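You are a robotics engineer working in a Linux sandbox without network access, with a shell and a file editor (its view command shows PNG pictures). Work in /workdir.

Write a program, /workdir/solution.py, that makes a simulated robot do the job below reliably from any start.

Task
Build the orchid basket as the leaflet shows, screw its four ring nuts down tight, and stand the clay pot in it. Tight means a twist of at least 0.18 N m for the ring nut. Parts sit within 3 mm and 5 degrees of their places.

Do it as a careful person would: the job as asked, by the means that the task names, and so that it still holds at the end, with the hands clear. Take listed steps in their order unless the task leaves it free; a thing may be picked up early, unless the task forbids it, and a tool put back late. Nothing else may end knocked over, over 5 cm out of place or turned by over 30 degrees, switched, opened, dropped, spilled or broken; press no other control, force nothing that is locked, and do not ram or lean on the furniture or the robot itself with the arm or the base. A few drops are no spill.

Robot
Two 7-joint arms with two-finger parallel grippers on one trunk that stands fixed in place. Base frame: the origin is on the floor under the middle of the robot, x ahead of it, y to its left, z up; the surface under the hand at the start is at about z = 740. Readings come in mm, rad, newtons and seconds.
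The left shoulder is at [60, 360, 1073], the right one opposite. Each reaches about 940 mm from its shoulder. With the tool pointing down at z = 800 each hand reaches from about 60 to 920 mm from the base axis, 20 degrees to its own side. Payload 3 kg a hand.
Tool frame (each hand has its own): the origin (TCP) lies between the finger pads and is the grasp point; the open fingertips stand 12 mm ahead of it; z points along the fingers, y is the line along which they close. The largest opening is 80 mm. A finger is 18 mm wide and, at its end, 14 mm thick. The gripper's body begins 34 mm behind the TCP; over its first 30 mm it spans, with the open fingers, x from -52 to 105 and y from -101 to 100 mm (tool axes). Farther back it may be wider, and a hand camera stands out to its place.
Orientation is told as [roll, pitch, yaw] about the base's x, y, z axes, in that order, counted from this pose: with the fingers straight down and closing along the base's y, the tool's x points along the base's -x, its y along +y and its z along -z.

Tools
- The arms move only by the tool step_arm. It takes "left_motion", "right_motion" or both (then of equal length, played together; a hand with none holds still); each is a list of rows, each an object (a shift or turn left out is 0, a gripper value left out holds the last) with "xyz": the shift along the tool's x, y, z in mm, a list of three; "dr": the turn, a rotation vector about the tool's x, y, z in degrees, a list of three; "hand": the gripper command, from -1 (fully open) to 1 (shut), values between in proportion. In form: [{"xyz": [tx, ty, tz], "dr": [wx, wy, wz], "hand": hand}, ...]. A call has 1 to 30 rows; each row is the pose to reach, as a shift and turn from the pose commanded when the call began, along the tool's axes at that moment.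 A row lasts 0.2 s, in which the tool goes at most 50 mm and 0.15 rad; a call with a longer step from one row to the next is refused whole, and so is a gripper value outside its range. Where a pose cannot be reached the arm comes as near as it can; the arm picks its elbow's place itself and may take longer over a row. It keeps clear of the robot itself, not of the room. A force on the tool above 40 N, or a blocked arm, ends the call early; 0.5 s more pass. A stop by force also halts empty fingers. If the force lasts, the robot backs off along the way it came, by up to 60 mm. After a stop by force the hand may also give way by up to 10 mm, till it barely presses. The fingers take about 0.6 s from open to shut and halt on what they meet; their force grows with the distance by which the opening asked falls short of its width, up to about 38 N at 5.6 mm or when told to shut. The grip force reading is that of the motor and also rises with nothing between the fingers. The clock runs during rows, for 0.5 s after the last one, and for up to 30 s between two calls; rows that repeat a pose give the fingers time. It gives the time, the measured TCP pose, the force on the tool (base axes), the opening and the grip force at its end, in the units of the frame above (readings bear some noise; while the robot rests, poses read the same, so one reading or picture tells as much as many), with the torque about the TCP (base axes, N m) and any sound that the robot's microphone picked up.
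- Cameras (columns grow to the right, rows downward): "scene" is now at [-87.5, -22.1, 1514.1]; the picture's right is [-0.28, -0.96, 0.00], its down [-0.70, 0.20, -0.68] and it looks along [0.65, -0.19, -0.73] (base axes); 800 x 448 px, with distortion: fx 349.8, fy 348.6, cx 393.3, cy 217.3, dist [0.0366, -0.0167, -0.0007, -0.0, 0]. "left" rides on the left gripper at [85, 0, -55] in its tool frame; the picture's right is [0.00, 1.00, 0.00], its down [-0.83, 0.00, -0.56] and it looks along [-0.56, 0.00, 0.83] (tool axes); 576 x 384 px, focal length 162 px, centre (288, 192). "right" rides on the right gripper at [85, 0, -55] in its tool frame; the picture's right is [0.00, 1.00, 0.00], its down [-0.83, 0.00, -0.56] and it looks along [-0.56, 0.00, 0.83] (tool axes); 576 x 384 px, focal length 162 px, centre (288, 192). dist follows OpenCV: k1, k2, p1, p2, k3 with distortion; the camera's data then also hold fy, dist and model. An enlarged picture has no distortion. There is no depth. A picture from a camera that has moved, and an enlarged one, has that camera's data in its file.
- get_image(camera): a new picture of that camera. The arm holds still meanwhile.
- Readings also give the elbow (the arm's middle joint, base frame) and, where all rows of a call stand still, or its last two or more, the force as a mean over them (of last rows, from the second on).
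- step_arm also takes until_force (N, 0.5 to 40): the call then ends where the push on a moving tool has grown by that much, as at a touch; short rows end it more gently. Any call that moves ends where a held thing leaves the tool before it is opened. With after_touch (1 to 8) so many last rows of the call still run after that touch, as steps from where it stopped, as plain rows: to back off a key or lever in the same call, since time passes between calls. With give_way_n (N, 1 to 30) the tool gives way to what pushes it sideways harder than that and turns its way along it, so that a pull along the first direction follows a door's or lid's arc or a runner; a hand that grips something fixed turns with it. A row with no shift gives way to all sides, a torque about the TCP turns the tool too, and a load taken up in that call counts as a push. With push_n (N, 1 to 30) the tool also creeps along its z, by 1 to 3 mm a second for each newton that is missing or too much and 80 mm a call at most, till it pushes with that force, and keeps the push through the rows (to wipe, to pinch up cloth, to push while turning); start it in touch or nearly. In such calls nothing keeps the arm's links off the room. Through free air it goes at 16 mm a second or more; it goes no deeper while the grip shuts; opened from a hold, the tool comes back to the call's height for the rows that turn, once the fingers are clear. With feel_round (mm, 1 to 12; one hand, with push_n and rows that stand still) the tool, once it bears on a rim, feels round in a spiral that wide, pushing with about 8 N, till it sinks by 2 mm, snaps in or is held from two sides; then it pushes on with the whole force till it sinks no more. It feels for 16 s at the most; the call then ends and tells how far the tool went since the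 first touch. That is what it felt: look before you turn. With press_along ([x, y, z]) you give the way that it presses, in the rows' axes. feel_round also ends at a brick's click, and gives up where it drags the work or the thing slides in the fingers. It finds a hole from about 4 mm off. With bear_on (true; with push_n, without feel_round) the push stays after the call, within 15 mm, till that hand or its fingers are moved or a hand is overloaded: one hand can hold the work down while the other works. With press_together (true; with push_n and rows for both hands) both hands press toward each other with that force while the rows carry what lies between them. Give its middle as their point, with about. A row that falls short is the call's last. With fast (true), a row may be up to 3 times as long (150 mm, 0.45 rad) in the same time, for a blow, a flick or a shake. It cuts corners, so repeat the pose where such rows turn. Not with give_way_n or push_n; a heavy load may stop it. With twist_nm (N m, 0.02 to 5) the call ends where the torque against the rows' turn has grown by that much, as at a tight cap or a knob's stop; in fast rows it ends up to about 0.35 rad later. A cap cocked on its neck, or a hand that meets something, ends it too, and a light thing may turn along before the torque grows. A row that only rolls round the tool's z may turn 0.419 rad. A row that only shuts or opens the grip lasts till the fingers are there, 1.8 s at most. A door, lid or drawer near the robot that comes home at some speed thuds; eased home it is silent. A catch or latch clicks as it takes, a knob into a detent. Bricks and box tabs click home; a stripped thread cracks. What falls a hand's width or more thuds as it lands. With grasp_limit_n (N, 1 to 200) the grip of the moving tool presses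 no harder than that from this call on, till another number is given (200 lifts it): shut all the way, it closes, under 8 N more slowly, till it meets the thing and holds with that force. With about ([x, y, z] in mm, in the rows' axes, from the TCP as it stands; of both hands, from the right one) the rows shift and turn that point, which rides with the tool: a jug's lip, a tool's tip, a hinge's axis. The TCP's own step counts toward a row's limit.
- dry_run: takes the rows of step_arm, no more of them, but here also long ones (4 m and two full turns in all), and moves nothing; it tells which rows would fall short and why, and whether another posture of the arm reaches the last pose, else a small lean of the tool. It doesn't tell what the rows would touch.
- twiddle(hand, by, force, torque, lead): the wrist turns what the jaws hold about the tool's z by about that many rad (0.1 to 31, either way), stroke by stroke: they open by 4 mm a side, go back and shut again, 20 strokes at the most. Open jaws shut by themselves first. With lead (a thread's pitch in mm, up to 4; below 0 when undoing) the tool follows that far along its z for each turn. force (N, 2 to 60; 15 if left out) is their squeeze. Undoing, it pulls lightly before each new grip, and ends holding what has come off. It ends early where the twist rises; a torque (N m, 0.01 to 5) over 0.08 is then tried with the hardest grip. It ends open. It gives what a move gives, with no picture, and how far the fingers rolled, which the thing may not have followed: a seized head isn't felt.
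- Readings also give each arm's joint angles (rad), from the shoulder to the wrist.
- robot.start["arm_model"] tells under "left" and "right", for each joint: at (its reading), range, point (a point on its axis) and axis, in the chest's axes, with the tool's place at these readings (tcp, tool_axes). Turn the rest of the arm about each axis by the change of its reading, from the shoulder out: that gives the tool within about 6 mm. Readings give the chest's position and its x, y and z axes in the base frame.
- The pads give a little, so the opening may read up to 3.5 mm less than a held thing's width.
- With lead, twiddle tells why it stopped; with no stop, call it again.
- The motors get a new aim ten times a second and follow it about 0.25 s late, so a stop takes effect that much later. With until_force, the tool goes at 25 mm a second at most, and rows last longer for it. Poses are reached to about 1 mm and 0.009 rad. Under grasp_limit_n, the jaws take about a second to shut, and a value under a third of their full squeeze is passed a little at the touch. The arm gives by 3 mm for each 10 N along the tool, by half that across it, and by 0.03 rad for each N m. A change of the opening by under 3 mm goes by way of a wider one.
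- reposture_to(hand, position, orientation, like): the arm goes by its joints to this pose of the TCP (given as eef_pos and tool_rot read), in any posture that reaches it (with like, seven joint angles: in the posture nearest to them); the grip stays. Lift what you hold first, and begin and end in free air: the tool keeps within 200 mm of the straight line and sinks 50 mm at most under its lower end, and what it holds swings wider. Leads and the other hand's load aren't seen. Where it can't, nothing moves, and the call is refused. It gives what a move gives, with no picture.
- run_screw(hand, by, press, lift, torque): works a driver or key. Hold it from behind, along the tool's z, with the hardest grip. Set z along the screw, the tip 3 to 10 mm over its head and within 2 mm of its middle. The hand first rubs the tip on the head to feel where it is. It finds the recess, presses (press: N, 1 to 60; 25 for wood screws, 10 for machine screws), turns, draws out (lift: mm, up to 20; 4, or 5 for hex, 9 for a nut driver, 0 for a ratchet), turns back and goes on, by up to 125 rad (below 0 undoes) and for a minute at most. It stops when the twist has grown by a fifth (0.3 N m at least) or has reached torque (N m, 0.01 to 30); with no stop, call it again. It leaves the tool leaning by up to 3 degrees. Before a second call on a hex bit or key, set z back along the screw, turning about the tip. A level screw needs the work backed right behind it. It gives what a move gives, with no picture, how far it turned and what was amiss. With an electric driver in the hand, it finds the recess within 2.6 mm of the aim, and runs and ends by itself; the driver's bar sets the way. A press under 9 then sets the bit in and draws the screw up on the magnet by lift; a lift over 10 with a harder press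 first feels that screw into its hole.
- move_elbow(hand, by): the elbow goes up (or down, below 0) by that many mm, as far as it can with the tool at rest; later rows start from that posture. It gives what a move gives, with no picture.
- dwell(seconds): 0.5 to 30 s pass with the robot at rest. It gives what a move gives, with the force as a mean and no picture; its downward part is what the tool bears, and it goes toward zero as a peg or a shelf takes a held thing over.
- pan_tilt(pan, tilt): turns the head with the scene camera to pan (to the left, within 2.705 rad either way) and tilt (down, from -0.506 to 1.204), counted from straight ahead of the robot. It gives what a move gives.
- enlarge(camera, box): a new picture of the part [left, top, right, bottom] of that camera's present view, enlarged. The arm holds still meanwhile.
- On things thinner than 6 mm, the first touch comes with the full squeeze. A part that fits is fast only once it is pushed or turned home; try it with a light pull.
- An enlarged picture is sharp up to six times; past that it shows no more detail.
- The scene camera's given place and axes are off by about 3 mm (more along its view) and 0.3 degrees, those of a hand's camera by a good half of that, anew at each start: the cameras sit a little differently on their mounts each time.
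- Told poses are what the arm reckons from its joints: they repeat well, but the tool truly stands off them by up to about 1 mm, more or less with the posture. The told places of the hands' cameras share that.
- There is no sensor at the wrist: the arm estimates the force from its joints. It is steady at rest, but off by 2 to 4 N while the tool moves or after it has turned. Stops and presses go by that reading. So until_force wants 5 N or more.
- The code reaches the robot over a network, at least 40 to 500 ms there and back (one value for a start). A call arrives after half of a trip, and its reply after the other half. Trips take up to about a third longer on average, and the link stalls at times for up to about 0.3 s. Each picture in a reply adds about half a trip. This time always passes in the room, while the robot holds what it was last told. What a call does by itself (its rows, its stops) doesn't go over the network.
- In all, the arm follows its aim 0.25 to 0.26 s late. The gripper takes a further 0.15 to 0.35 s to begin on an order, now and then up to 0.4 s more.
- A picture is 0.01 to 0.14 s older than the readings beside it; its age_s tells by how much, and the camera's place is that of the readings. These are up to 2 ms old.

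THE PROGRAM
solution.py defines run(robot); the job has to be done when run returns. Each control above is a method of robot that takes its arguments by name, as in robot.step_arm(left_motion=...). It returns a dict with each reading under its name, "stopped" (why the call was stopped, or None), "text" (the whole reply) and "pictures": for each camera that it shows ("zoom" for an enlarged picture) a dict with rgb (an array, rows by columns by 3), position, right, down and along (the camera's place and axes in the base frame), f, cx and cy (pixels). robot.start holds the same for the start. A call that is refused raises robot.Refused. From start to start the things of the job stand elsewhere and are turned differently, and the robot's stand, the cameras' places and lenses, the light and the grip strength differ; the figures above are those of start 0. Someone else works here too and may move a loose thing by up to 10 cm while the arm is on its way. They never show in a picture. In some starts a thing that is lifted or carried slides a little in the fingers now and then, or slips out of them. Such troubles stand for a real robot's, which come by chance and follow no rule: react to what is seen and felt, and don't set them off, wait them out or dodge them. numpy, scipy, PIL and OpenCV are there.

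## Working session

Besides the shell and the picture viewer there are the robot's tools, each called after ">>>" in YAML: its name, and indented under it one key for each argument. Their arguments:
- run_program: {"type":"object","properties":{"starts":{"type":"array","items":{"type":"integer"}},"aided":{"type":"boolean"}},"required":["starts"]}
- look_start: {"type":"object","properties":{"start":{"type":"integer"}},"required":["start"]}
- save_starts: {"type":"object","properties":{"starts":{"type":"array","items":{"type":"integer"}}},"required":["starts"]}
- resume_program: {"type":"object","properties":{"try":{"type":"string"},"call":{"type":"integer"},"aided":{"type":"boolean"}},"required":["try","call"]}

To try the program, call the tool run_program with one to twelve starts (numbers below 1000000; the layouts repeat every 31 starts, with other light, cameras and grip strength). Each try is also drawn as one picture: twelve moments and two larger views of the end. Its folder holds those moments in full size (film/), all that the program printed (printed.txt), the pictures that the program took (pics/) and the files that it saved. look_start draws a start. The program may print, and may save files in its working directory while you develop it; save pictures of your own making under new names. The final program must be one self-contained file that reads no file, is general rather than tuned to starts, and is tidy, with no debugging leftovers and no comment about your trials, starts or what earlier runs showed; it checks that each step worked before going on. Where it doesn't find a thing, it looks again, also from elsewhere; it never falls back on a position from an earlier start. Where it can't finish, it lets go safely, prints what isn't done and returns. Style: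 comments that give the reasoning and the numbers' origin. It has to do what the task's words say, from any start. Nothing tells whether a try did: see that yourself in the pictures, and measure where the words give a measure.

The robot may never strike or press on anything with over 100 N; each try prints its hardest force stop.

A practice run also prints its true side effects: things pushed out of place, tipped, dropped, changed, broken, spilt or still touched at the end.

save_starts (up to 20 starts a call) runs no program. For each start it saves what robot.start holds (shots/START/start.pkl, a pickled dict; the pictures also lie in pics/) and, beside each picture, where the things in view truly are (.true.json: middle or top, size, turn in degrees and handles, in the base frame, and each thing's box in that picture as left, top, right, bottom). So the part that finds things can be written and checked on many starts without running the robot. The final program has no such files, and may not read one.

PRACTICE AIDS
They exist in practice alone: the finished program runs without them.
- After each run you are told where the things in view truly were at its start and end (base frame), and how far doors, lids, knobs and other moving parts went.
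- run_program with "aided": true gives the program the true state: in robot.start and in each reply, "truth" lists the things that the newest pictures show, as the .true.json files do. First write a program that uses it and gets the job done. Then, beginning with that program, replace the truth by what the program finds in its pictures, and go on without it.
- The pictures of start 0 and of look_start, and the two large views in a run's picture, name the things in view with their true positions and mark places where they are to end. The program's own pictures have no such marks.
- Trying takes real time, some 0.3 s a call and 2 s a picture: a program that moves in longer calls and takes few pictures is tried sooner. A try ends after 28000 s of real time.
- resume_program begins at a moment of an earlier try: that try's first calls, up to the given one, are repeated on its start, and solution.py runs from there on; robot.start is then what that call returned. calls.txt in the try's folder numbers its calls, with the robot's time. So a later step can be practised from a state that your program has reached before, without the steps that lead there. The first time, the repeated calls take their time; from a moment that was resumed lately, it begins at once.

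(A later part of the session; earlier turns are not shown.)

```bash
cd /workdir; wc -l dev/src/*.py; cat dev/src/00_head.py dev/src/10_fit.py
```

```text
    77 dev/src/00_head.py
   269 dev/src/10_fit.py
    53 dev/src/15_boxes.py
   354 dev/src/20_survey.py
   304 dev/src/30_arm.py
   104 dev/src/35_grasps.py
   292 dev/src/40_plan.py
   207 dev/src/50_hands.py
   433 dev/src/60_job.py
  2093 total
"""Build the orchid basket: ten slats on four rods, four ring nuts, the clay pot.

The hand cameras survey the table, and every part is found by fitting the edges of
its known shape to a picture.  The basket floor is first carried to a place that
both arms reach.  Each part is then looked at again just before it is picked up,
and measured in the hand, in one picture with the rods, just before it is put on.

Lengths are in mm and angles in rad.  A pose is a 4 x 4 matrix.
"""
import copy
import functools
import itertools
import math

import cv2
import numpy as np
from scipy import ndimage
from scipy.spatial.transform import Rotation

# ---------------------------------------------------------------- the kit's sizes
TABLE = 740.0               # height of the work surface, from the task
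SLAT = np.array([80.0, 9.0, 8.0])   # half sizes of a slat, and of a floor runner
PITCH = 66.0                # rods and slat holes lie this far from the middle
FLOOR_TOP = 24.0            # runner (16) and boards (8)
ROD_TOP = 105.0             # rod tips over the table
STACK_TOP = 96.0            # runner and five layers of 16: where the nuts seat
NUT_HEIGHT, RING_AT = 42.0, 25.5    # a nut, and its ring's middle over its base
POT_HEIGHT, POT_RADIUS = 90.0, 50.0
# The leaflet's order, bottom to top.  Dark slats lie along the floor boards.
LAYERS = ('dark', 'pale', 'dark', 'pale', 'dark')
RODS = PITCH * np.array([[1, 1, 0], [1, -1, 0], [-1, -1, 0], [-1, 1, 0]])
UP = np.array([0.0, 0.0, 1.0])


class Trouble(Exception):
    """A step did not work; the caller looks again and has another go."""


# ---------------------------------------------------------------- poses
def pose(xyz=(0, 0, 0), turn=(0, 0, 0)):
    """The pose of a shift and a rotation vector."""
    matrix = np.eye(4)
    matrix[:3, :3] = Rotation.from_rotvec(turn).as_matrix()
    matrix[:3, 3] = xyz
    return matrix


def flat(x, y, z, yaw):
    """The pose of something that stands upright."""
    return pose((x, y, z), (0, 0, yaw))


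def apply(matrix, points):
    return np.asarray(points, float) @ matrix[:3, :3].T + matrix[:3, 3]


def inverse(matrix):
    return np.linalg.inv(matrix)


def yaw_of(matrix):
    return math.atan2(matrix[1, 0], matrix[0, 0])


def turn_of(matrix):
    return Rotation.from_matrix(matrix[:3, :3]).as_rotvec()


def wrap(angle, period=2 * math.pi):
    return (angle + period / 2) % period - period / 2


def gap(a, b):
    """The level distance between two poses."""
    return math.hypot(*(a[:2, 3] - b[:2, 3]))


# ---------------------------------------------------------------- shapes
def corners(middle, half):
    return np.array(list(itertools.product((-1, 1), repeat=3))) * half + middle


def circle(radius, middle, count=24):
    angle = np.linspace(0, 2 * math.pi, count + 1)
    return radius * np.stack([np.cos(angle), np.sin(angle), 0 * angle], 1) + middle


def lathe(profile, middle=(0, 0, 0), count=24):
    """Points of a round body, from its (radius, height) pairs."""
    return np.vstack([circle(r, z * UP + middle, count) for r, z in profile])


# How the tones (brightness, yellow, red) change on the way out over an outline.
ANY, WARM, PALE, SHADED = (0, 0, 0), (0, -1, 0), (-0.7, -1, 0), (1, 0, 0)
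BEVEL = 1.5     # of the wooden parts' edges


class Shape:
    """What a camera sees of a thing, in the thing's own frame.

    bodies: (corner points, tones) of convex bodies, whose outlines are edges.
    lines: rims that are seen from all sides.  rings: (middle line, tube radius).
    creases: (ends, normal of the face beneath), edges only while that face is seen.
    boxes: (middle, half sizes) of what hides the edges behind it.
    """

    def __init__(self):
        self.bodies, self.lines, self.rings, self.creases, self.boxes = [], [], [], [], []

    def add_wood(self, middle, half, tones=ANY):
        self.bodies.append((np.vstack([corners(middle, half - BEVEL * (1 - axis))
                                       for axis in np.eye(3)]), tones))
        top = corners(middle, np.subtract(half, BEVEL / 2))
        self.creases += [(top[[1, 3]], (-1, 0, 0)), (top[[5, 7]], (1, 0, 0)),
                         (top[[1, 5]], (0, -1, 0)), (top[[3, 7]], (0, 1, 0))]
        self.boxes.append((middle, np.subtract(half, BEVEL * 2 / 3)))
        return self

    def points(self):
        return np.vstack([body for body, _ in self.bodies] + [line for line, _ in self.rings])


def slat_shape(tones):
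    """A slat about its middle; its holes of 6.8 mm are chamfered to 9."""
    shape = Shape().add_wood((0, 0, 0), SLAT, tones)
    for x in (-PITCH, PITCH):
        shape.lines.append(circle(4.5, (x, 0, SLAT[2])))
        shape.bodies.append((circle(3.4, (x, 0, SLAT[2] - 1.1)), SHADED))
    return shape


def nut_shape():
    """A ring nut over the middle of its base, with the ring in its xz plane."""
    shape = Shape()
    base = [(9.6, 0), (9.6, 7), (7, 12)]
    shape.bodies.append((lathe(base, count=32), WARM))
    shape.lines += [circle(radius, height * UP) for radius, height in base[1:]]
    ring = circle(12.5, (0, 0, 0), 40)[:, [0, 2, 1]] + RING_AT * UP
    shape.rings.append((ring, 2.8))
    shape.boxes += [((0, 0, 4), (6.5, 6.5, 4))] + [(at, (2.1, 2.4, 2.1)) for at in ring[1::2]]
    return shape


def pot_shape():
    """The pot over the middle of its foot: a cone with a collar, 5 mm thick."""
    shape = Shape()
    collar = [(POT_RADIUS - 1, 71), (POT_RADIUS, POT_HEIGHT)]
    shape.bodies += [(lathe([(34, 0), (44.5, 71)], count=48), WARM),
                     (lathe(collar, count=48), WARM)]
    shape.lines += [circle(r, POT_HEIGHT * UP, 48) for r in (POT_RADIUS, POT_RADIUS - 5)]
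    shape.boxes += [((0, 0, 81), half) for half in ((44, 20, 8), (34, 34, 8), (20, 44, 8))]
    shape.boxes += [((0, 0, 36), (23, 23, 36))]
    return shape


def slat_place(layer, side):
    """Where a slat belongs, in the basket's frame (x along the runners)."""
    height = 16 * layer + 24
    if layer % 2:
        return flat(0, side * PITCH, height, 0)
    return flat(side * PITCH, 0, height, math.pi / 2)


def basket_shape(slats=()):
    """The floor with the given (layer, side) slats."""
    shape = Shape()
    for y in (-PITCH, PITCH):
        shape.add_wood((0, y, SLAT[2]), SLAT)
    for x in (-39, -13, 13, 39):
        shape.add_wood((x, 0, FLOOR_TOP - 4), (9, 75, 4))
    for layer, side in slats:
        shape.add_wood(slat_place(layer, side)[:3, 3], SLAT[[0, 1, 2] if layer % 2 else [1, 0, 2]])
    for rod in RODS:
        shape.bodies.append((lathe([(3, 15), (3, ROD_TOP - 1), (2, ROD_TOP)], rod, 16), WARM))
    return shape


def hand_boxes(opening):
    """The fingers and the gripper's body in the tool frame, as (middle, half sizes)."""
    boxes = [((0, 0, -72.5), (21, 103, 39.5))]
    for side in (-1, 1):
        boxes += [((0, side * (opening / 2 + 7.25), 2), (9.5, 7.25, 10)),
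                  ((0, side * (opening / 2 + 10.5), -14), (10.5, 10.5, 6)),
                  ((0, side * (opening / 2 + 13.5), -27), (11.5, 13.5, 7))]
    return boxes


# ---------------------------------------------------------------- pictures
class View:
    """A picture with its camera, and what is known to stand in its way."""

    def __init__(self, picture, screens=()):
        self.eye = np.array(picture['position'], float)
        self.axes = np.array([picture[name] for name in ('right', 'down', 'along')], float)
        self.focal = picture['f']
        self.centre = np.array([picture['cx'], picture['cy']]) - 0.5
        self.screens = list(screens)        # (pose, boxes)
        self.rgb = picture['rgb']
        # In logarithms, shade moves the brightness only and a colour cast is an offset.
        red, green, blue = cv2.split(np.log(
            cv2.GaussianBlur(self.rgb.astype(np.float32), (0, 0), 0.7) + 12))
        self.tones = np.dstack([(red + green + blue) / 3, (red + green) / 2 - blue, red - green])
        self.size = np.array(self.rgb.shape[1::-1])

    def project(self, points):
        local = (points - self.eye) @ self.axes.T
        return self.centre + self.focal * local[..., :2] / np.maximum(local[..., 2:], 1)

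    def point(self, pixel, height):
        """Where the sight line through a pixel crosses a height."""
        ray = np.append((np.asarray(pixel) - self.centre) / self.focal, 1) @ self.axes
        return self.eye + ray * (height - self.eye[2]) / ray[2]

    def shows(self, points, screens=()):
        """Which points lie in the picture with no known box in front of them."""
        pixels = self.project(points)
        seen = ((pixels > 3) & (pixels < self.size - 4)).all(-1)
        for frame, boxes in list(screens) + self.screens:
            back = inverse(frame)
            middle, half = (np.array(column, float) for column in zip(*boxes))
            start = apply(back, points)[:, None] - middle
            way = apply(back, self.eye) - middle - start + 1e-9
            reach = (half - 0.3) / np.abs(way)     # shrunk: a box's own edges stay seen
            enter, leave = (-start / way - reach).max(2), (-start / way + reach).min(2)
            seen &= ~((enter < leave) & (leave > 0) & (enter < 1)).any(1)
        return seen


def sample(image, pixels, border=cv2.BORDER_REPLICATE):
    return cv2.remap(image, pixels.astype(np.float32), None, cv2.INTER_LINEAR, borderMode=border)


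def edge_points(view, shape, frame):
    """Points on the shape's visible edges, their normals in the picture, their tones."""
    curves = [(apply(frame, line), ANY) for line in shape.lines]
    eye = apply(inverse(frame), view.eye)
    curves += [(apply(frame, ends), ANY) for ends, normal in shape.creases
               if (eye - ends[0]) @ normal > 0.15 * np.linalg.norm(eye - ends.mean(0))]
    for body, tones in shape.bodies:
        body = apply(frame, body)
        hull = cv2.convexHull(view.project(body).astype(np.float32), returnPoints=False)[:, 0]
        curves.append((body[np.append(hull, hull[0])], tones))
    for line, radius in shape.rings:
        line = apply(frame, line)
        out = np.cross(np.gradient(line, axis=0), line - view.eye)
        out *= radius / np.linalg.norm(out, axis=1, keepdims=True)
        curves += [(line + out, WARM), ((line - out)[::-1], WARM)]
    lengths = [np.hypot(*np.diff(view.project(curve), axis=0).T) for curve, _ in curves]
    # Some 400 points are plenty; closer than 2 px they tell nothing new.
    spacing = np.clip(sum(min(length.sum(), 1000) for length in lengths) / 400, 2, 8)
    points, normals, signs = [], [], []
    for (curve, tones), length in zip(curves, lengths):
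        run = np.append(0, np.cumsum(length))
        at = np.linspace(0, run[-1], 2 * int(min(run[-1] / spacing, 300) + 4) + 1)[1::2]
        part = np.clip(np.searchsorted(run, at) - 1, 0, len(length) - 1)
        share = (at - run[part]) / (length[part] + 1e-9)
        points.append(curve[part] + share[:, None] * (curve[part + 1] - curve[part]))
        along = np.diff(view.project(curve), axis=0)[part] / (length[part, None] + 1e-9)
        normals.append(along[:, ::-1] * (1, -1))
        signs.append(np.tile(tones, (len(at), 1)))
    points, normals, signs = np.vstack(points), np.vstack(normals), np.vstack(signs)
    seen = view.shows(points, [(frame, shape.boxes)])
    return points[seen], normals[seen], signs[seen]


class Edges:
    """The picture's edges near a shape's own, searched along the normals."""

    def __init__(self, view, shape, frame, span):
        points, normals, signs = edge_points(view, shape, frame)
        self.count = len(points)
        if self.count < 12:
            return
        # Pixels along the normal for each mm and rad about the shape's own axes.
        depth = (points - view.eye) @ view.axes[2]
        slant = ((view.project(points) - view.centre) * normals).sum(1) / view.focal
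        pull = np.column_stack([normals, -slant]) @ view.axes * (view.focal / depth)[:, None]
        pull = pull @ frame[:3, :3]
        self.rates = np.hstack([pull, np.cross(apply(inverse(frame), points), pull)])
        self.spread = np.linalg.norm(self.rates * span, axis=1)
        # Long edges leave a shape free to slide along them, so the few points that hold
        # it that way count more: half of the weight goes by leverage.
        moved = self.rates * span
        leverage = (moved @ np.linalg.inv(moved.T @ moved + np.eye(6)) * moved).sum(1) + 1e-9
        self.weights = (leverage / leverage.sum() + 1 / self.count) / 2
        self.reach = int(min(self.spread.max() * 1.3, 90)) + 5
        self.steps = np.arange(-self.reach, self.reach + 0.25, 0.5)
        pixels = view.project(points)[:, None] + normals[:, None] * self.steps[:, None]
        along = normals[:, None, ::-1] * (1.2, -1.2)
        tones = sum(sample(view.tones, pixels + k * along) for k in (-1, 0, 1)) / 3
        change = np.zeros_like(tones)
        change[:, 2:-2] = tones[:, 4:] - tones[:, :-4]
        # Colour counts more than brightness, which shadows and highlights change too.
        size = np.linalg.norm(change * (1, 1.5, 2), axis=2)
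        # Grain makes about 0.02 over these 2 px, a real edge 0.1 and more.
        strength = size ** 2 / (size ** 2 + 0.07 ** 2)
        expected = np.clip(0.55 + (change * signs[:, None]).sum(2) / 0.1, 0.25, 1)
        strength = np.where(signs.any(1)[:, None], strength * expected, strength)
        strength *= size >= ndimage.maximum_filter1d(size, 5, axis=1)
        best = np.argsort(-strength, axis=1)[:, :min(12, 2 + self.reach // 2)]
        self.at, self.strength = self.steps[best], np.take_along_axis(strength, best, 1)

    def match(self, moves, width):
        """For each move and edge point: how well an edge agrees, and where it lies."""
        agree = self.strength[:, None] * np.exp(
            -0.5 * ((self.steps[:, None] - self.at[:, None]) / width) ** 2)
        rows = np.arange(self.count)
        cell = np.clip(np.rint((moves @ self.rates.T + self.reach) * 2).astype(int),
                       0, len(self.steps) - 1)
        return agree.max(2)[rows, cell], self.at[rows, agree.argmax(2)[rows, cell]]

    def score(self, moves, width):
        return self.match(moves, width)[0] @ self.weights

    def settle(self, moves, span, widths):
        """Least squares toward the edges that agree, in ever narrower windows."""
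        prior = np.diag(1 / np.maximum(span, 1e-6) ** 2)
        for width in widths:
            weight, at = self.match(moves, width)
            weighted = weight[:, :, None] * self.rates
            moves = np.linalg.solve(self.rates.T @ weighted + 4 * prior,
                                    (weighted * at[:, :, None]).sum(1)[..., None])[..., 0]
        return moves


def fit(view, shape, frame, span):
    """The pose near frame at which the shape's edges meet the picture's, and the
    share of them that do.  span: how far to search along and about its own axes."""
    span = np.array(span, float)
    edges = Edges(view, shape, frame, span)
    if edges.count < 12:
        return frame, 0.0
    moves = np.random.default_rng(0).uniform(-1, 1, (2500, 6)) * span
    width = max(1.5, 0.12 * np.median(edges.spread))
    moves = moves[np.argsort(-edges.score(moves, width))[:30]]
    moves = edges.settle(moves, span, np.geomspace(1.3 * width, 1.3, 5))
    move = moves[edges.score(moves, 1.3).argmax()]
    frame = frame @ pose(move[:3], move[3:])
    # Outlines change as the shape moves, so they are drawn anew for the last step.
    edges = Edges(view, shape, frame, span / 20)
    if edges.count < 12:
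        return frame, 0.0
    moves = edges.settle(np.zeros((1, 6)), span, (2, 1.5, 1, 1))
    return frame @ pose(moves[0, :3], moves[0, 3:]), float(edges.score(moves, 1.3)[0])
```

```bash
cd /workdir; cat dev/src/20_survey.py
```

```text
# ---------------------------------------------------------------- finding things
SHAPES = {'dark': slat_shape(WARM), 'pale': slat_shape(PALE), 'nut': nut_shape(),
          'pot': pot_shape(), 'floor': basket_shape()}
SLAT_OVER_WOOD = slat_shape(ANY)
# A true fit explains 0.6 to 0.9 of a shape's edges, a chance one 0.4 at most.
GOOD_FIT = 0.5
LEAN = 0.4                  # a leaflet leans back on its flap by 0.42 to 0.5


class Part:
    """A loose part: its kind, its pose, and how well it was seen."""

    def __init__(self, kind, frame, quality=1.0):
        self.kind, self.frame, self.quality = kind, frame, quality

    def is_slat(self):
        return self.kind in LAYERS

    def solids(self):
        """Boxes round it, as (pose, half sizes)."""
        if self.is_slat():
            return [(self.frame, SLAT)]
        if self.kind == 'floor':
            return floor_solids(self.frame)
        if self.kind == 'nut':
            return [(self.frame @ pose((0, 0, 6)), (9, 9, 6)),
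                    (self.frame @ pose((0, 0, RING_AT)), (16, 3, 16))]
        return [(self.frame @ flat(0, 0, POT_HEIGHT / 2, k * math.pi / 4), (POT_RADIUS, 17, 45))
                for k in range(4)]


def fit_nut(view, frame, reach, height=0):
    """Fit a standing nut, whichever way its ring is turned."""
    return max((fit(view, SHAPES['nut'], frame @ flat(0, 0, 0, k * math.pi / 5),
                    (reach, reach, height, 0, 0, 0.32)) for k in range(-2, 3)), key=lambda r: r[1])


class Plan:
    """A picture redrawn as seen from straight above, for things at one height."""
    CELL = 2.0

    def __init__(self, view, height):
        self.view, self.height = view, height
        rim = np.array([view.point(np.array(corner) * view.size, height)
                        for corner in itertools.product((0, 1), repeat=2)])
        low = np.maximum(rim.min(0)[:2], view.eye[:2] - 520)
        high = np.minimum(rim.max(0)[:2], view.eye[:2] + 520)
        self.x, self.y = (np.arange(a, b, self.CELL) for a, b in zip(low, high))
        self.points = np.stack(np.meshgrid(self.x, self.y, [height], indexing='ij'), -1)[:, :, 0]
        self.pixels = view.project(self.points)
        self.valid = ((self.pixels > 1) & (self.pixels < view.size - 2)).all(-1)

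    def draw(self, image):
        return sample(image, self.pixels, cv2.BORDER_CONSTANT)

    def matches(self, mask, template, least, most):
        """The best (score, x, y, yaw) of a template of (x, y, half x, half y, weight)
        rectangles, each of which counts with the mean of the mask under it."""
        reach = max(math.hypot(abs(x) + dx, abs(y) + dy) for x, y, dx, dy, _ in template)
        axis = np.arange(-int(reach / self.CELL), int(reach / self.CELL) + 1) * self.CELL
        u, v = np.meshgrid(axis, axis, indexing='ij')
        mask = self.draw(mask)
        yaws = np.arange(36) * math.pi / 36
        scores = []
        for yaw in yaws:
            a, b = u * math.cos(yaw) + v * math.sin(yaw), v * math.cos(yaw) - u * math.sin(yaw)
            kernel = np.zeros(u.shape, np.float32)
            for x, y, dx, dy, weight in template:
                inside = (abs(a - x) <= dx) & (abs(b - y) <= dy)
                kernel += inside * np.float32(weight / inside.sum())
            scores.append(cv2.filter2D(mask, -1, kernel, borderType=cv2.BORDER_CONSTANT))
        best, turn = np.max(scores, 0), np.argmax(scores, 0)
        peaks = np.argwhere((best > least) & (best >= cv2.dilate(best, np.ones((15, 15)))))
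        return sorted(((best[i, j], self.x[i], self.y[j], yaws[turn[i, j]]) for i, j in peaks),
                      reverse=True)[:most]


class Sighting:
    """The search for the kit's parts in one picture of the table."""

    def __init__(self, view):
        self.view = view
        # The grey table fills most of any picture, so its tones are the medians.
        self.table = np.median(view.tones[::4, ::4].reshape(-1, 3), 0)
        self.light, self.yellow, self.red = cv2.split(view.tones - self.table)
        # Wood is 0.15 to 0.45 yellower than the table; where the light burns pale
        # wood white, it still is a narrow bright strip.
        strips = cv2.morphologyEx(self.light, cv2.MORPH_TOPHAT, np.ones((31, 31)))
        strips *= view.rgb[..., 1] > 215
        self.wood = np.clip(np.maximum(self.yellow / 0.2, strips / 0.15), 0, 1)
        # Brass is 0.3 to 0.7 more yellow than red, wood 0.27 at most.
        self.brass = np.clip((self.yellow - self.red - 0.26) / 0.1, 0, 1)

    def leave_out(self, solids):
        """Search no more where these boxes stand."""
        free = 1 - outline(self.view, solids, 3)
        self.wood, self.brass = self.wood * free, self.brass * free

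    def slat_kind(self, frame):
        """Dark wood is as red as it is yellow; pale wood is yellower, or brighter."""
        points = apply(frame, [(x, y, SLAT[2]) for x in range(-55, 56, 5) for y in (-4, 4)])
        seen = self.view.shows(points)
        points = points[seen] if seen.any() else points
        tones = sample(self.view.tones, self.view.project(points)[None])[0] - self.table
        light, yellow, red = np.median(tones, 0)
        return 'dark' if red > 0.6 * yellow and red > 0.1 + 0.1 * light else 'pale'

    def slats(self):
        template = [(0, 0, 76, 7, 1), (0, 20, 76, 3, -0.3), (0, -20, 76, 3, -0.3),
                    (91, 0, 5, 7, -0.2), (-91, 0, 5, 7, -0.2)]
        found = []
        for _, x, y, yaw in Plan(self.view, TABLE + 10).matches(self.wood, template, 0.45, 20):
            frame = flat(x, y, TABLE + SLAT[2], yaw)
            frame, quality = fit(self.view, SHAPES[self.slat_kind(frame)], frame, (14, 6, 0, 0, 0, 0.07))
            seen = self.view.shows(apply(frame, np.linspace(-1, 1, 20)[:, None] * (80, 0, 0))).mean()
            if quality > GOOD_FIT and seen > 0.7 and self.holes_up(frame):
                found.append(Part(self.slat_kind(frame), frame, quality * (0.5 + 0.5 * seen)))
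        return found

    def holes_up(self, frame):
        """Whether a slat shows a hole on top at each end that is in view: a hole is
        darker than the wood beside it by 1 or so, the wood's grain by 0.15."""
        depths = []
        for x in (-PITCH, PITCH):
            hole = apply(frame, [(x + dx, dy, SLAT[2]) for dx in (-2, 0, 2) for dy in (-2, 0, 2)])
            wood = apply(frame, [(x + dx, dy, SLAT[2]) for dx in (-9, 9) for dy in (-3, 0, 3)])
            if self.view.shows(wood).all():
                hole, wood = (sample(self.light, self.view.project(points)[None])
                              for points in (hole, wood))
                depths.append(np.abs(hole - np.median(wood)).max())
        return bool(depths) and min(depths) > 0.25

    def spots(self, mask, height, size, least):
        """Places at a height where a mask is densest over about this size."""
        plan = Plan(self.view, height)
        dense = cv2.GaussianBlur(plan.draw(mask), (0, 0), size / 3 / plan.CELL)
        window = np.ones((int(size / plan.CELL) | 1,) * 2)
        peaks = np.argwhere((dense > least) & (dense >= cv2.dilate(dense, window)))
        return [plan.points[i, j, :2] for i, j in sorted(peaks, key=lambda p: -dense[p[0], p[1]])]

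    def nuts(self):
        found = [Part('nut', *fit_nut(self.view, flat(x, y, TABLE, 0), 8))
                 for x, y in self.spots(self.brass, TABLE + 20, 24, 0.1)[:8]]
        return [nut for nut in found if nut.quality > GOOD_FIT]

    def pots(self):
        clay = np.clip((self.red - 0.36) / 0.08, 0, 1)      # clay 0.55, dark wood 0.35 at most
        found = [Part('pot', *fit(self.view, SHAPES['pot'], flat(x, y, TABLE, 0), (22, 22, 0, 0, 0, 0)))
                 for x, y in self.spots(clay, TABLE + 65, 80, 0.5)[:2]]
        return [pot for pot in found if pot.quality > GOOD_FIT]

    def parts(self):
        return self.slats() + self.nuts() + self.pots()

    def basket(self, slats, before):
        """The pose of the basket with these slats on it, and the quality of the fit."""
        template = [(0, 0, 48, 75, 0.5), (0, 66, 80, 8, 0.25), (0, -66, 80, 8, 0.25),
                    (0, 98, 80, 6, -0.25), (0, -98, 80, 6, -0.25)]
        if slats:
            template += [(98, 0, 6, 80, -0.25), (-98, 0, 6, 80, -0.25)]
        else:
            template += [(68, 0, 12, 45, -0.25), (-68, 0, 12, 45, -0.25)]
        plan = Plan(self.view, TABLE + 20 + 4 * len(slats))
        shape, fits = basket_shape(slats), [(np.eye(4), 0.0)]
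        for _, x, y, yaw in plan.matches(self.wood, template, 0.3, 3):
            if slats:       # its outline then no longer tells its four sides apart
                yaw = yaw_of(before) + wrap(yaw - yaw_of(before), math.pi / 2)
            fits.append(fit(self.view, shape, flat(x, y, TABLE, yaw), (16, 16, 0, 0, 0, 0.12)))
        return max(fits, key=lambda result: result[1])


def basket_solid(frame, height=ROD_TOP):
    return frame @ pose((0, 0, height / 2)), (80, 80, height / 2)


def floor_solids(frame):
    """The bare floor and its rods."""
    return [basket_solid(frame, FLOOR_TOP)] + \
        [(frame @ pose(rod + UP * ROD_TOP / 2), (3, 3, ROD_TOP / 2)) for rod in RODS]


def outline(view, solids, margin):
    """A mask of the pixels that these boxes cover."""
    mask = np.zeros(view.size[::-1], np.float32)
    for frame, half in solids:
        points = apply(frame, corners((0, 0, 0), np.add(half, margin)))
        if ((points - view.eye) @ view.axes[2]).min() > 10:
            hull = cv2.convexHull(np.rint(view.project(points)).astype(np.int32))
            cv2.fillConvexPoly(mask, hull, 1)
    return mask


def step_along(image, axis, near, far):
    """The mean over cells near to far ahead, less that over those behind."""
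    kernel = np.zeros(2 * far + 1)
    kernel[far + near:], kernel[:far - near + 1] = 1, -1
    return ndimage.correlate1d(image, kernel / (far - near + 1), axis=axis, mode='nearest')


def find_leaflets(sight, plan, hidden, behind_pot, nearest):
    """A leaflet's foot is a long sharp step from the table to brighter, grey paper."""
    light = plan.draw(sight.light)
    grey = plan.valid & ~hidden & (np.abs(plan.draw(sight.yellow)) < 0.2)
    ink = (plan.draw(sight.yellow) > 0.2) & ~ndimage.binary_dilation(hidden, iterations=2)
    rise = step_along(light, 0, 1, 2)
    foot = cv2.erode(grey.astype(np.uint8), np.ones((7, 1))) & (plan.x > nearest)[:, None]
    foot &= (rise > 0.1) & (rise > 0.4 * step_along(light, 0, 8, 12)) & (step_along(light, 0, 3, 14) > 0.08)
    foot = cv2.morphologyEx(foot, cv2.MORPH_OPEN, np.ones((1, 9)))
    labels, count = ndimage.label(cv2.dilate(foot, np.ones((3, 21))))   # rods break the line
    solids = []
    for label in range(1, count + 1):
        x, y = plan.points[(labels == label) & (foot > 0)][:, :2].T
        if np.ptp(y) < 50:
            continue
        slope, offset = np.polyfit(y, x, 1)
        ends = [y.min(), y.max()]
        # Unlike a shadow's edge, it has drawings behind it, over a tenth of the paper.
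        back = plan.x[:, None] - offset - slope * plan.y
        paper = (back > 8) & (back < 64) & (plan.y > ends[0]) & (plan.y < ends[1]) & plan.valid
        column, row = plan.view.project(np.array([x.mean(), y.mean(), TABLE])).astype(int)
        if abs(slope) > 0.25 or (paper & ink).sum() < 0.05 * paper.sum() \
                or outline(plan.view, solids, 0)[row, column]:
            continue
        for end, way in enumerate((-1, 1)):     # an end behind the pot may lie further on
            for _ in range(8):
                ends[end] += 5 * way * behind_pot[np.abs(plan.x - offset - slope * ends[end]).argmin(),
                                                  np.abs(plan.y - ends[end] - 8 * way).argmin()]
        middle = np.mean(ends)
        base = flat(offset + slope * middle, middle, TABLE, -math.atan(slope))
        solids.append((base @ pose(turn=(0, LEAN, 0)) @ pose((50, 0, 150)),
                       (50, np.ptp(ends) / 2 + 3, 150)))
    return solids


def find_border(sight, plan, hidden, axis, limit):
    """The place, below limit on this axis, of the strongest long step in tone, where a
    wall or the floor begins, and its size.  Shadows are neither long nor coloured."""
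    tones = np.where((plan.valid & ~hidden)[..., None], plan.draw(sight.view.tones), np.nan)
    step = np.abs(step_along(tones[..., 1], axis, 2, 6)) + 0.1 * np.abs(step_along(tones[..., 0], axis, 1, 2))
    step = np.moveaxis(step, axis, 0)
    places = (plan.x, plan.y)[axis]
    rows = np.flatnonzero((np.isfinite(step).sum(1) > 50) & (places < limit))
    if not len(rows):
        return 0.0, 0.0
    sizes = np.nanmedian(step[rows], 1)
    return sizes.max(), places[rows[sizes.argmax()]]


def find_strangers(sight, plan, hidden):
    """Boxes round all that is coloured and not ours.  From above, a thing seems to
    stretch away from the camera by as much as it is tall, which bounds its height."""
    odd = np.maximum(np.abs(plan.draw(sight.yellow)), np.abs(plan.draw(sight.red))) > 0.22
    odd = cv2.morphologyEx((odd & plan.valid & ~hidden).astype(np.uint8), cv2.MORPH_OPEN, np.ones((3, 3)))
    labels, count = ndimage.label(odd)
    eye, solids = sight.view.eye, []
    for label in range(1, count + 1):
        points = plan.points[labels == label][:, :2]
        if len(points) < 25:
            continue
        away = np.hypot(*(points - eye[:2]).T)
        middle, size, angle = cv2.minAreaRect(points.astype(np.float32))
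        # Little that lies on a table is much taller than it is wide.
        height = min((eye[2] - TABLE) * (1 - away.min() / away.max()), 1.5 * min(size), 140)
        solids.append((flat(*middle, TABLE + height / 2, math.radians(angle)),
                       (size[0] / 2, size[1] / 2, height / 2)))
    return solids


class Scene:
    """All that is known of the table."""

    def __init__(self):
        self.parts = []         # loose parts
        self.basket = None      # the floor's pose
        self.slats = []         # (layer, side) of the slats that are on
        self.nuts = []          # numbers of the rods that have their nut
        self.potted = False     # whether the pot is in
        self.leaflets, self.strangers = [], []      # boxes that must not be touched
        self.wall = None        # y of the wall on the right
        self.front = None       # x from which on the table is known to bear

    def add(self, parts):
        """Take in parts; of two sightings in one place the better one stays."""
        kept = []
        for part in sorted(self.parts + parts, key=lambda part: -part.quality):
            inside = self.basket is not None and \
                np.abs(apply(inverse(self.basket), part.frame[:3, 3])[:2]).max() < 78
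            spare = sum(other.kind == part.kind for other in kept) >= self.to_place(part.kind)
            if not (inside or spare or any(same_place(part, other) for other in kept)):
                kept.append(part)
        self.parts = kept

    def basket_solids(self):
        if self.basket is None:
            return []
        solids = floor_solids(self.basket)
        solids += [(self.basket @ slat_place(*place), SLAT) for place in self.slats]
        solids += Part('pot', raised(self.basket, FLOOR_TOP)).solids() * self.potted
        return solids + [(self.basket @ pose(RODS[rod] + UP * (STACK_TOP + 21)), (15, 15, 21))
                         for rod in self.nuts]

    def to_place(self, kind):
        """How many parts of a kind are not on the basket yet."""
        if kind in LAYERS:
            return 2 * LAYERS.count(kind) - sum(LAYERS[layer] == kind for layer, _ in self.slats)
        return len(RODS) - len(self.nuts) if kind == 'nut' else 1 - self.potted

    def loose(self, kind):
        return [part for part in self.parts if part.kind == kind]

    def survey(self, views):
        """Find the basket and the parts anew, and the first time their surroundings."""
        sights = [Sighting(view) for view in views]
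        frame, quality = max((sight.basket(self.slats, self.basket) for sight in sights),
                             key=lambda result: result[1])
        if quality > GOOD_FIT:
            self.basket = frame
        for sight in sights:
            sight.leave_out(self.basket_solids() + self.leaflets + self.strangers)
        self.parts = []
        self.add([part for sight in sights for part in sight.parts()])
        if self.wall is None and self.basket is not None:
            self.survey_room(sights)

    def survey_room(self, sights):
        ours = [solid for part in self.parts for solid in part.solids()]
        ours += floor_solids(self.basket)
        plans = [(sight, Plan(sight.view, TABLE)) for sight in sights]
        walls, fronts = [], []
        for sight, plan in plans:
            hidden = plan.draw(outline(sight.view, ours, 2)) > 0
            pot = outline(sight.view, [box for pot in self.loose('pot') for box in pot.solids()], 0)
            self.leaflets += find_leaflets(sight, plan, hidden, plan.draw(pot) > 0,
                                           self.basket[0, 3] + 60)
            walls.append(find_border(sight, plan, hidden, 1, -450))
            fronts.append(find_border(sight, plan, hidden, 0, 400))
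        # A wall is about 0.1 yellower than the table, the floor more; grain makes 0.02.
        size, self.wall = max(walls)
        if size < 0.04:
            self.wall = min(plan.y[0] for _, plan in plans)
        size, self.front = max(fronts)
        if size < 0.06:
            self.front = min(plan.x[0] for _, plan in plans)
        for sight, plan in plans:
            hidden = plan.draw(outline(sight.view, ours + self.leaflets, 8)) > 0
            hidden |= (plan.x < self.front + 6)[:, None] | (plan.y < self.wall + 12)
            self.strangers += find_strangers(sight, plan, hidden)


def same_place(part, other):
    """Whether two sightings overlap, so that they cannot both be true."""
    return clearance(part.solids(), other.solids()) < -4
```

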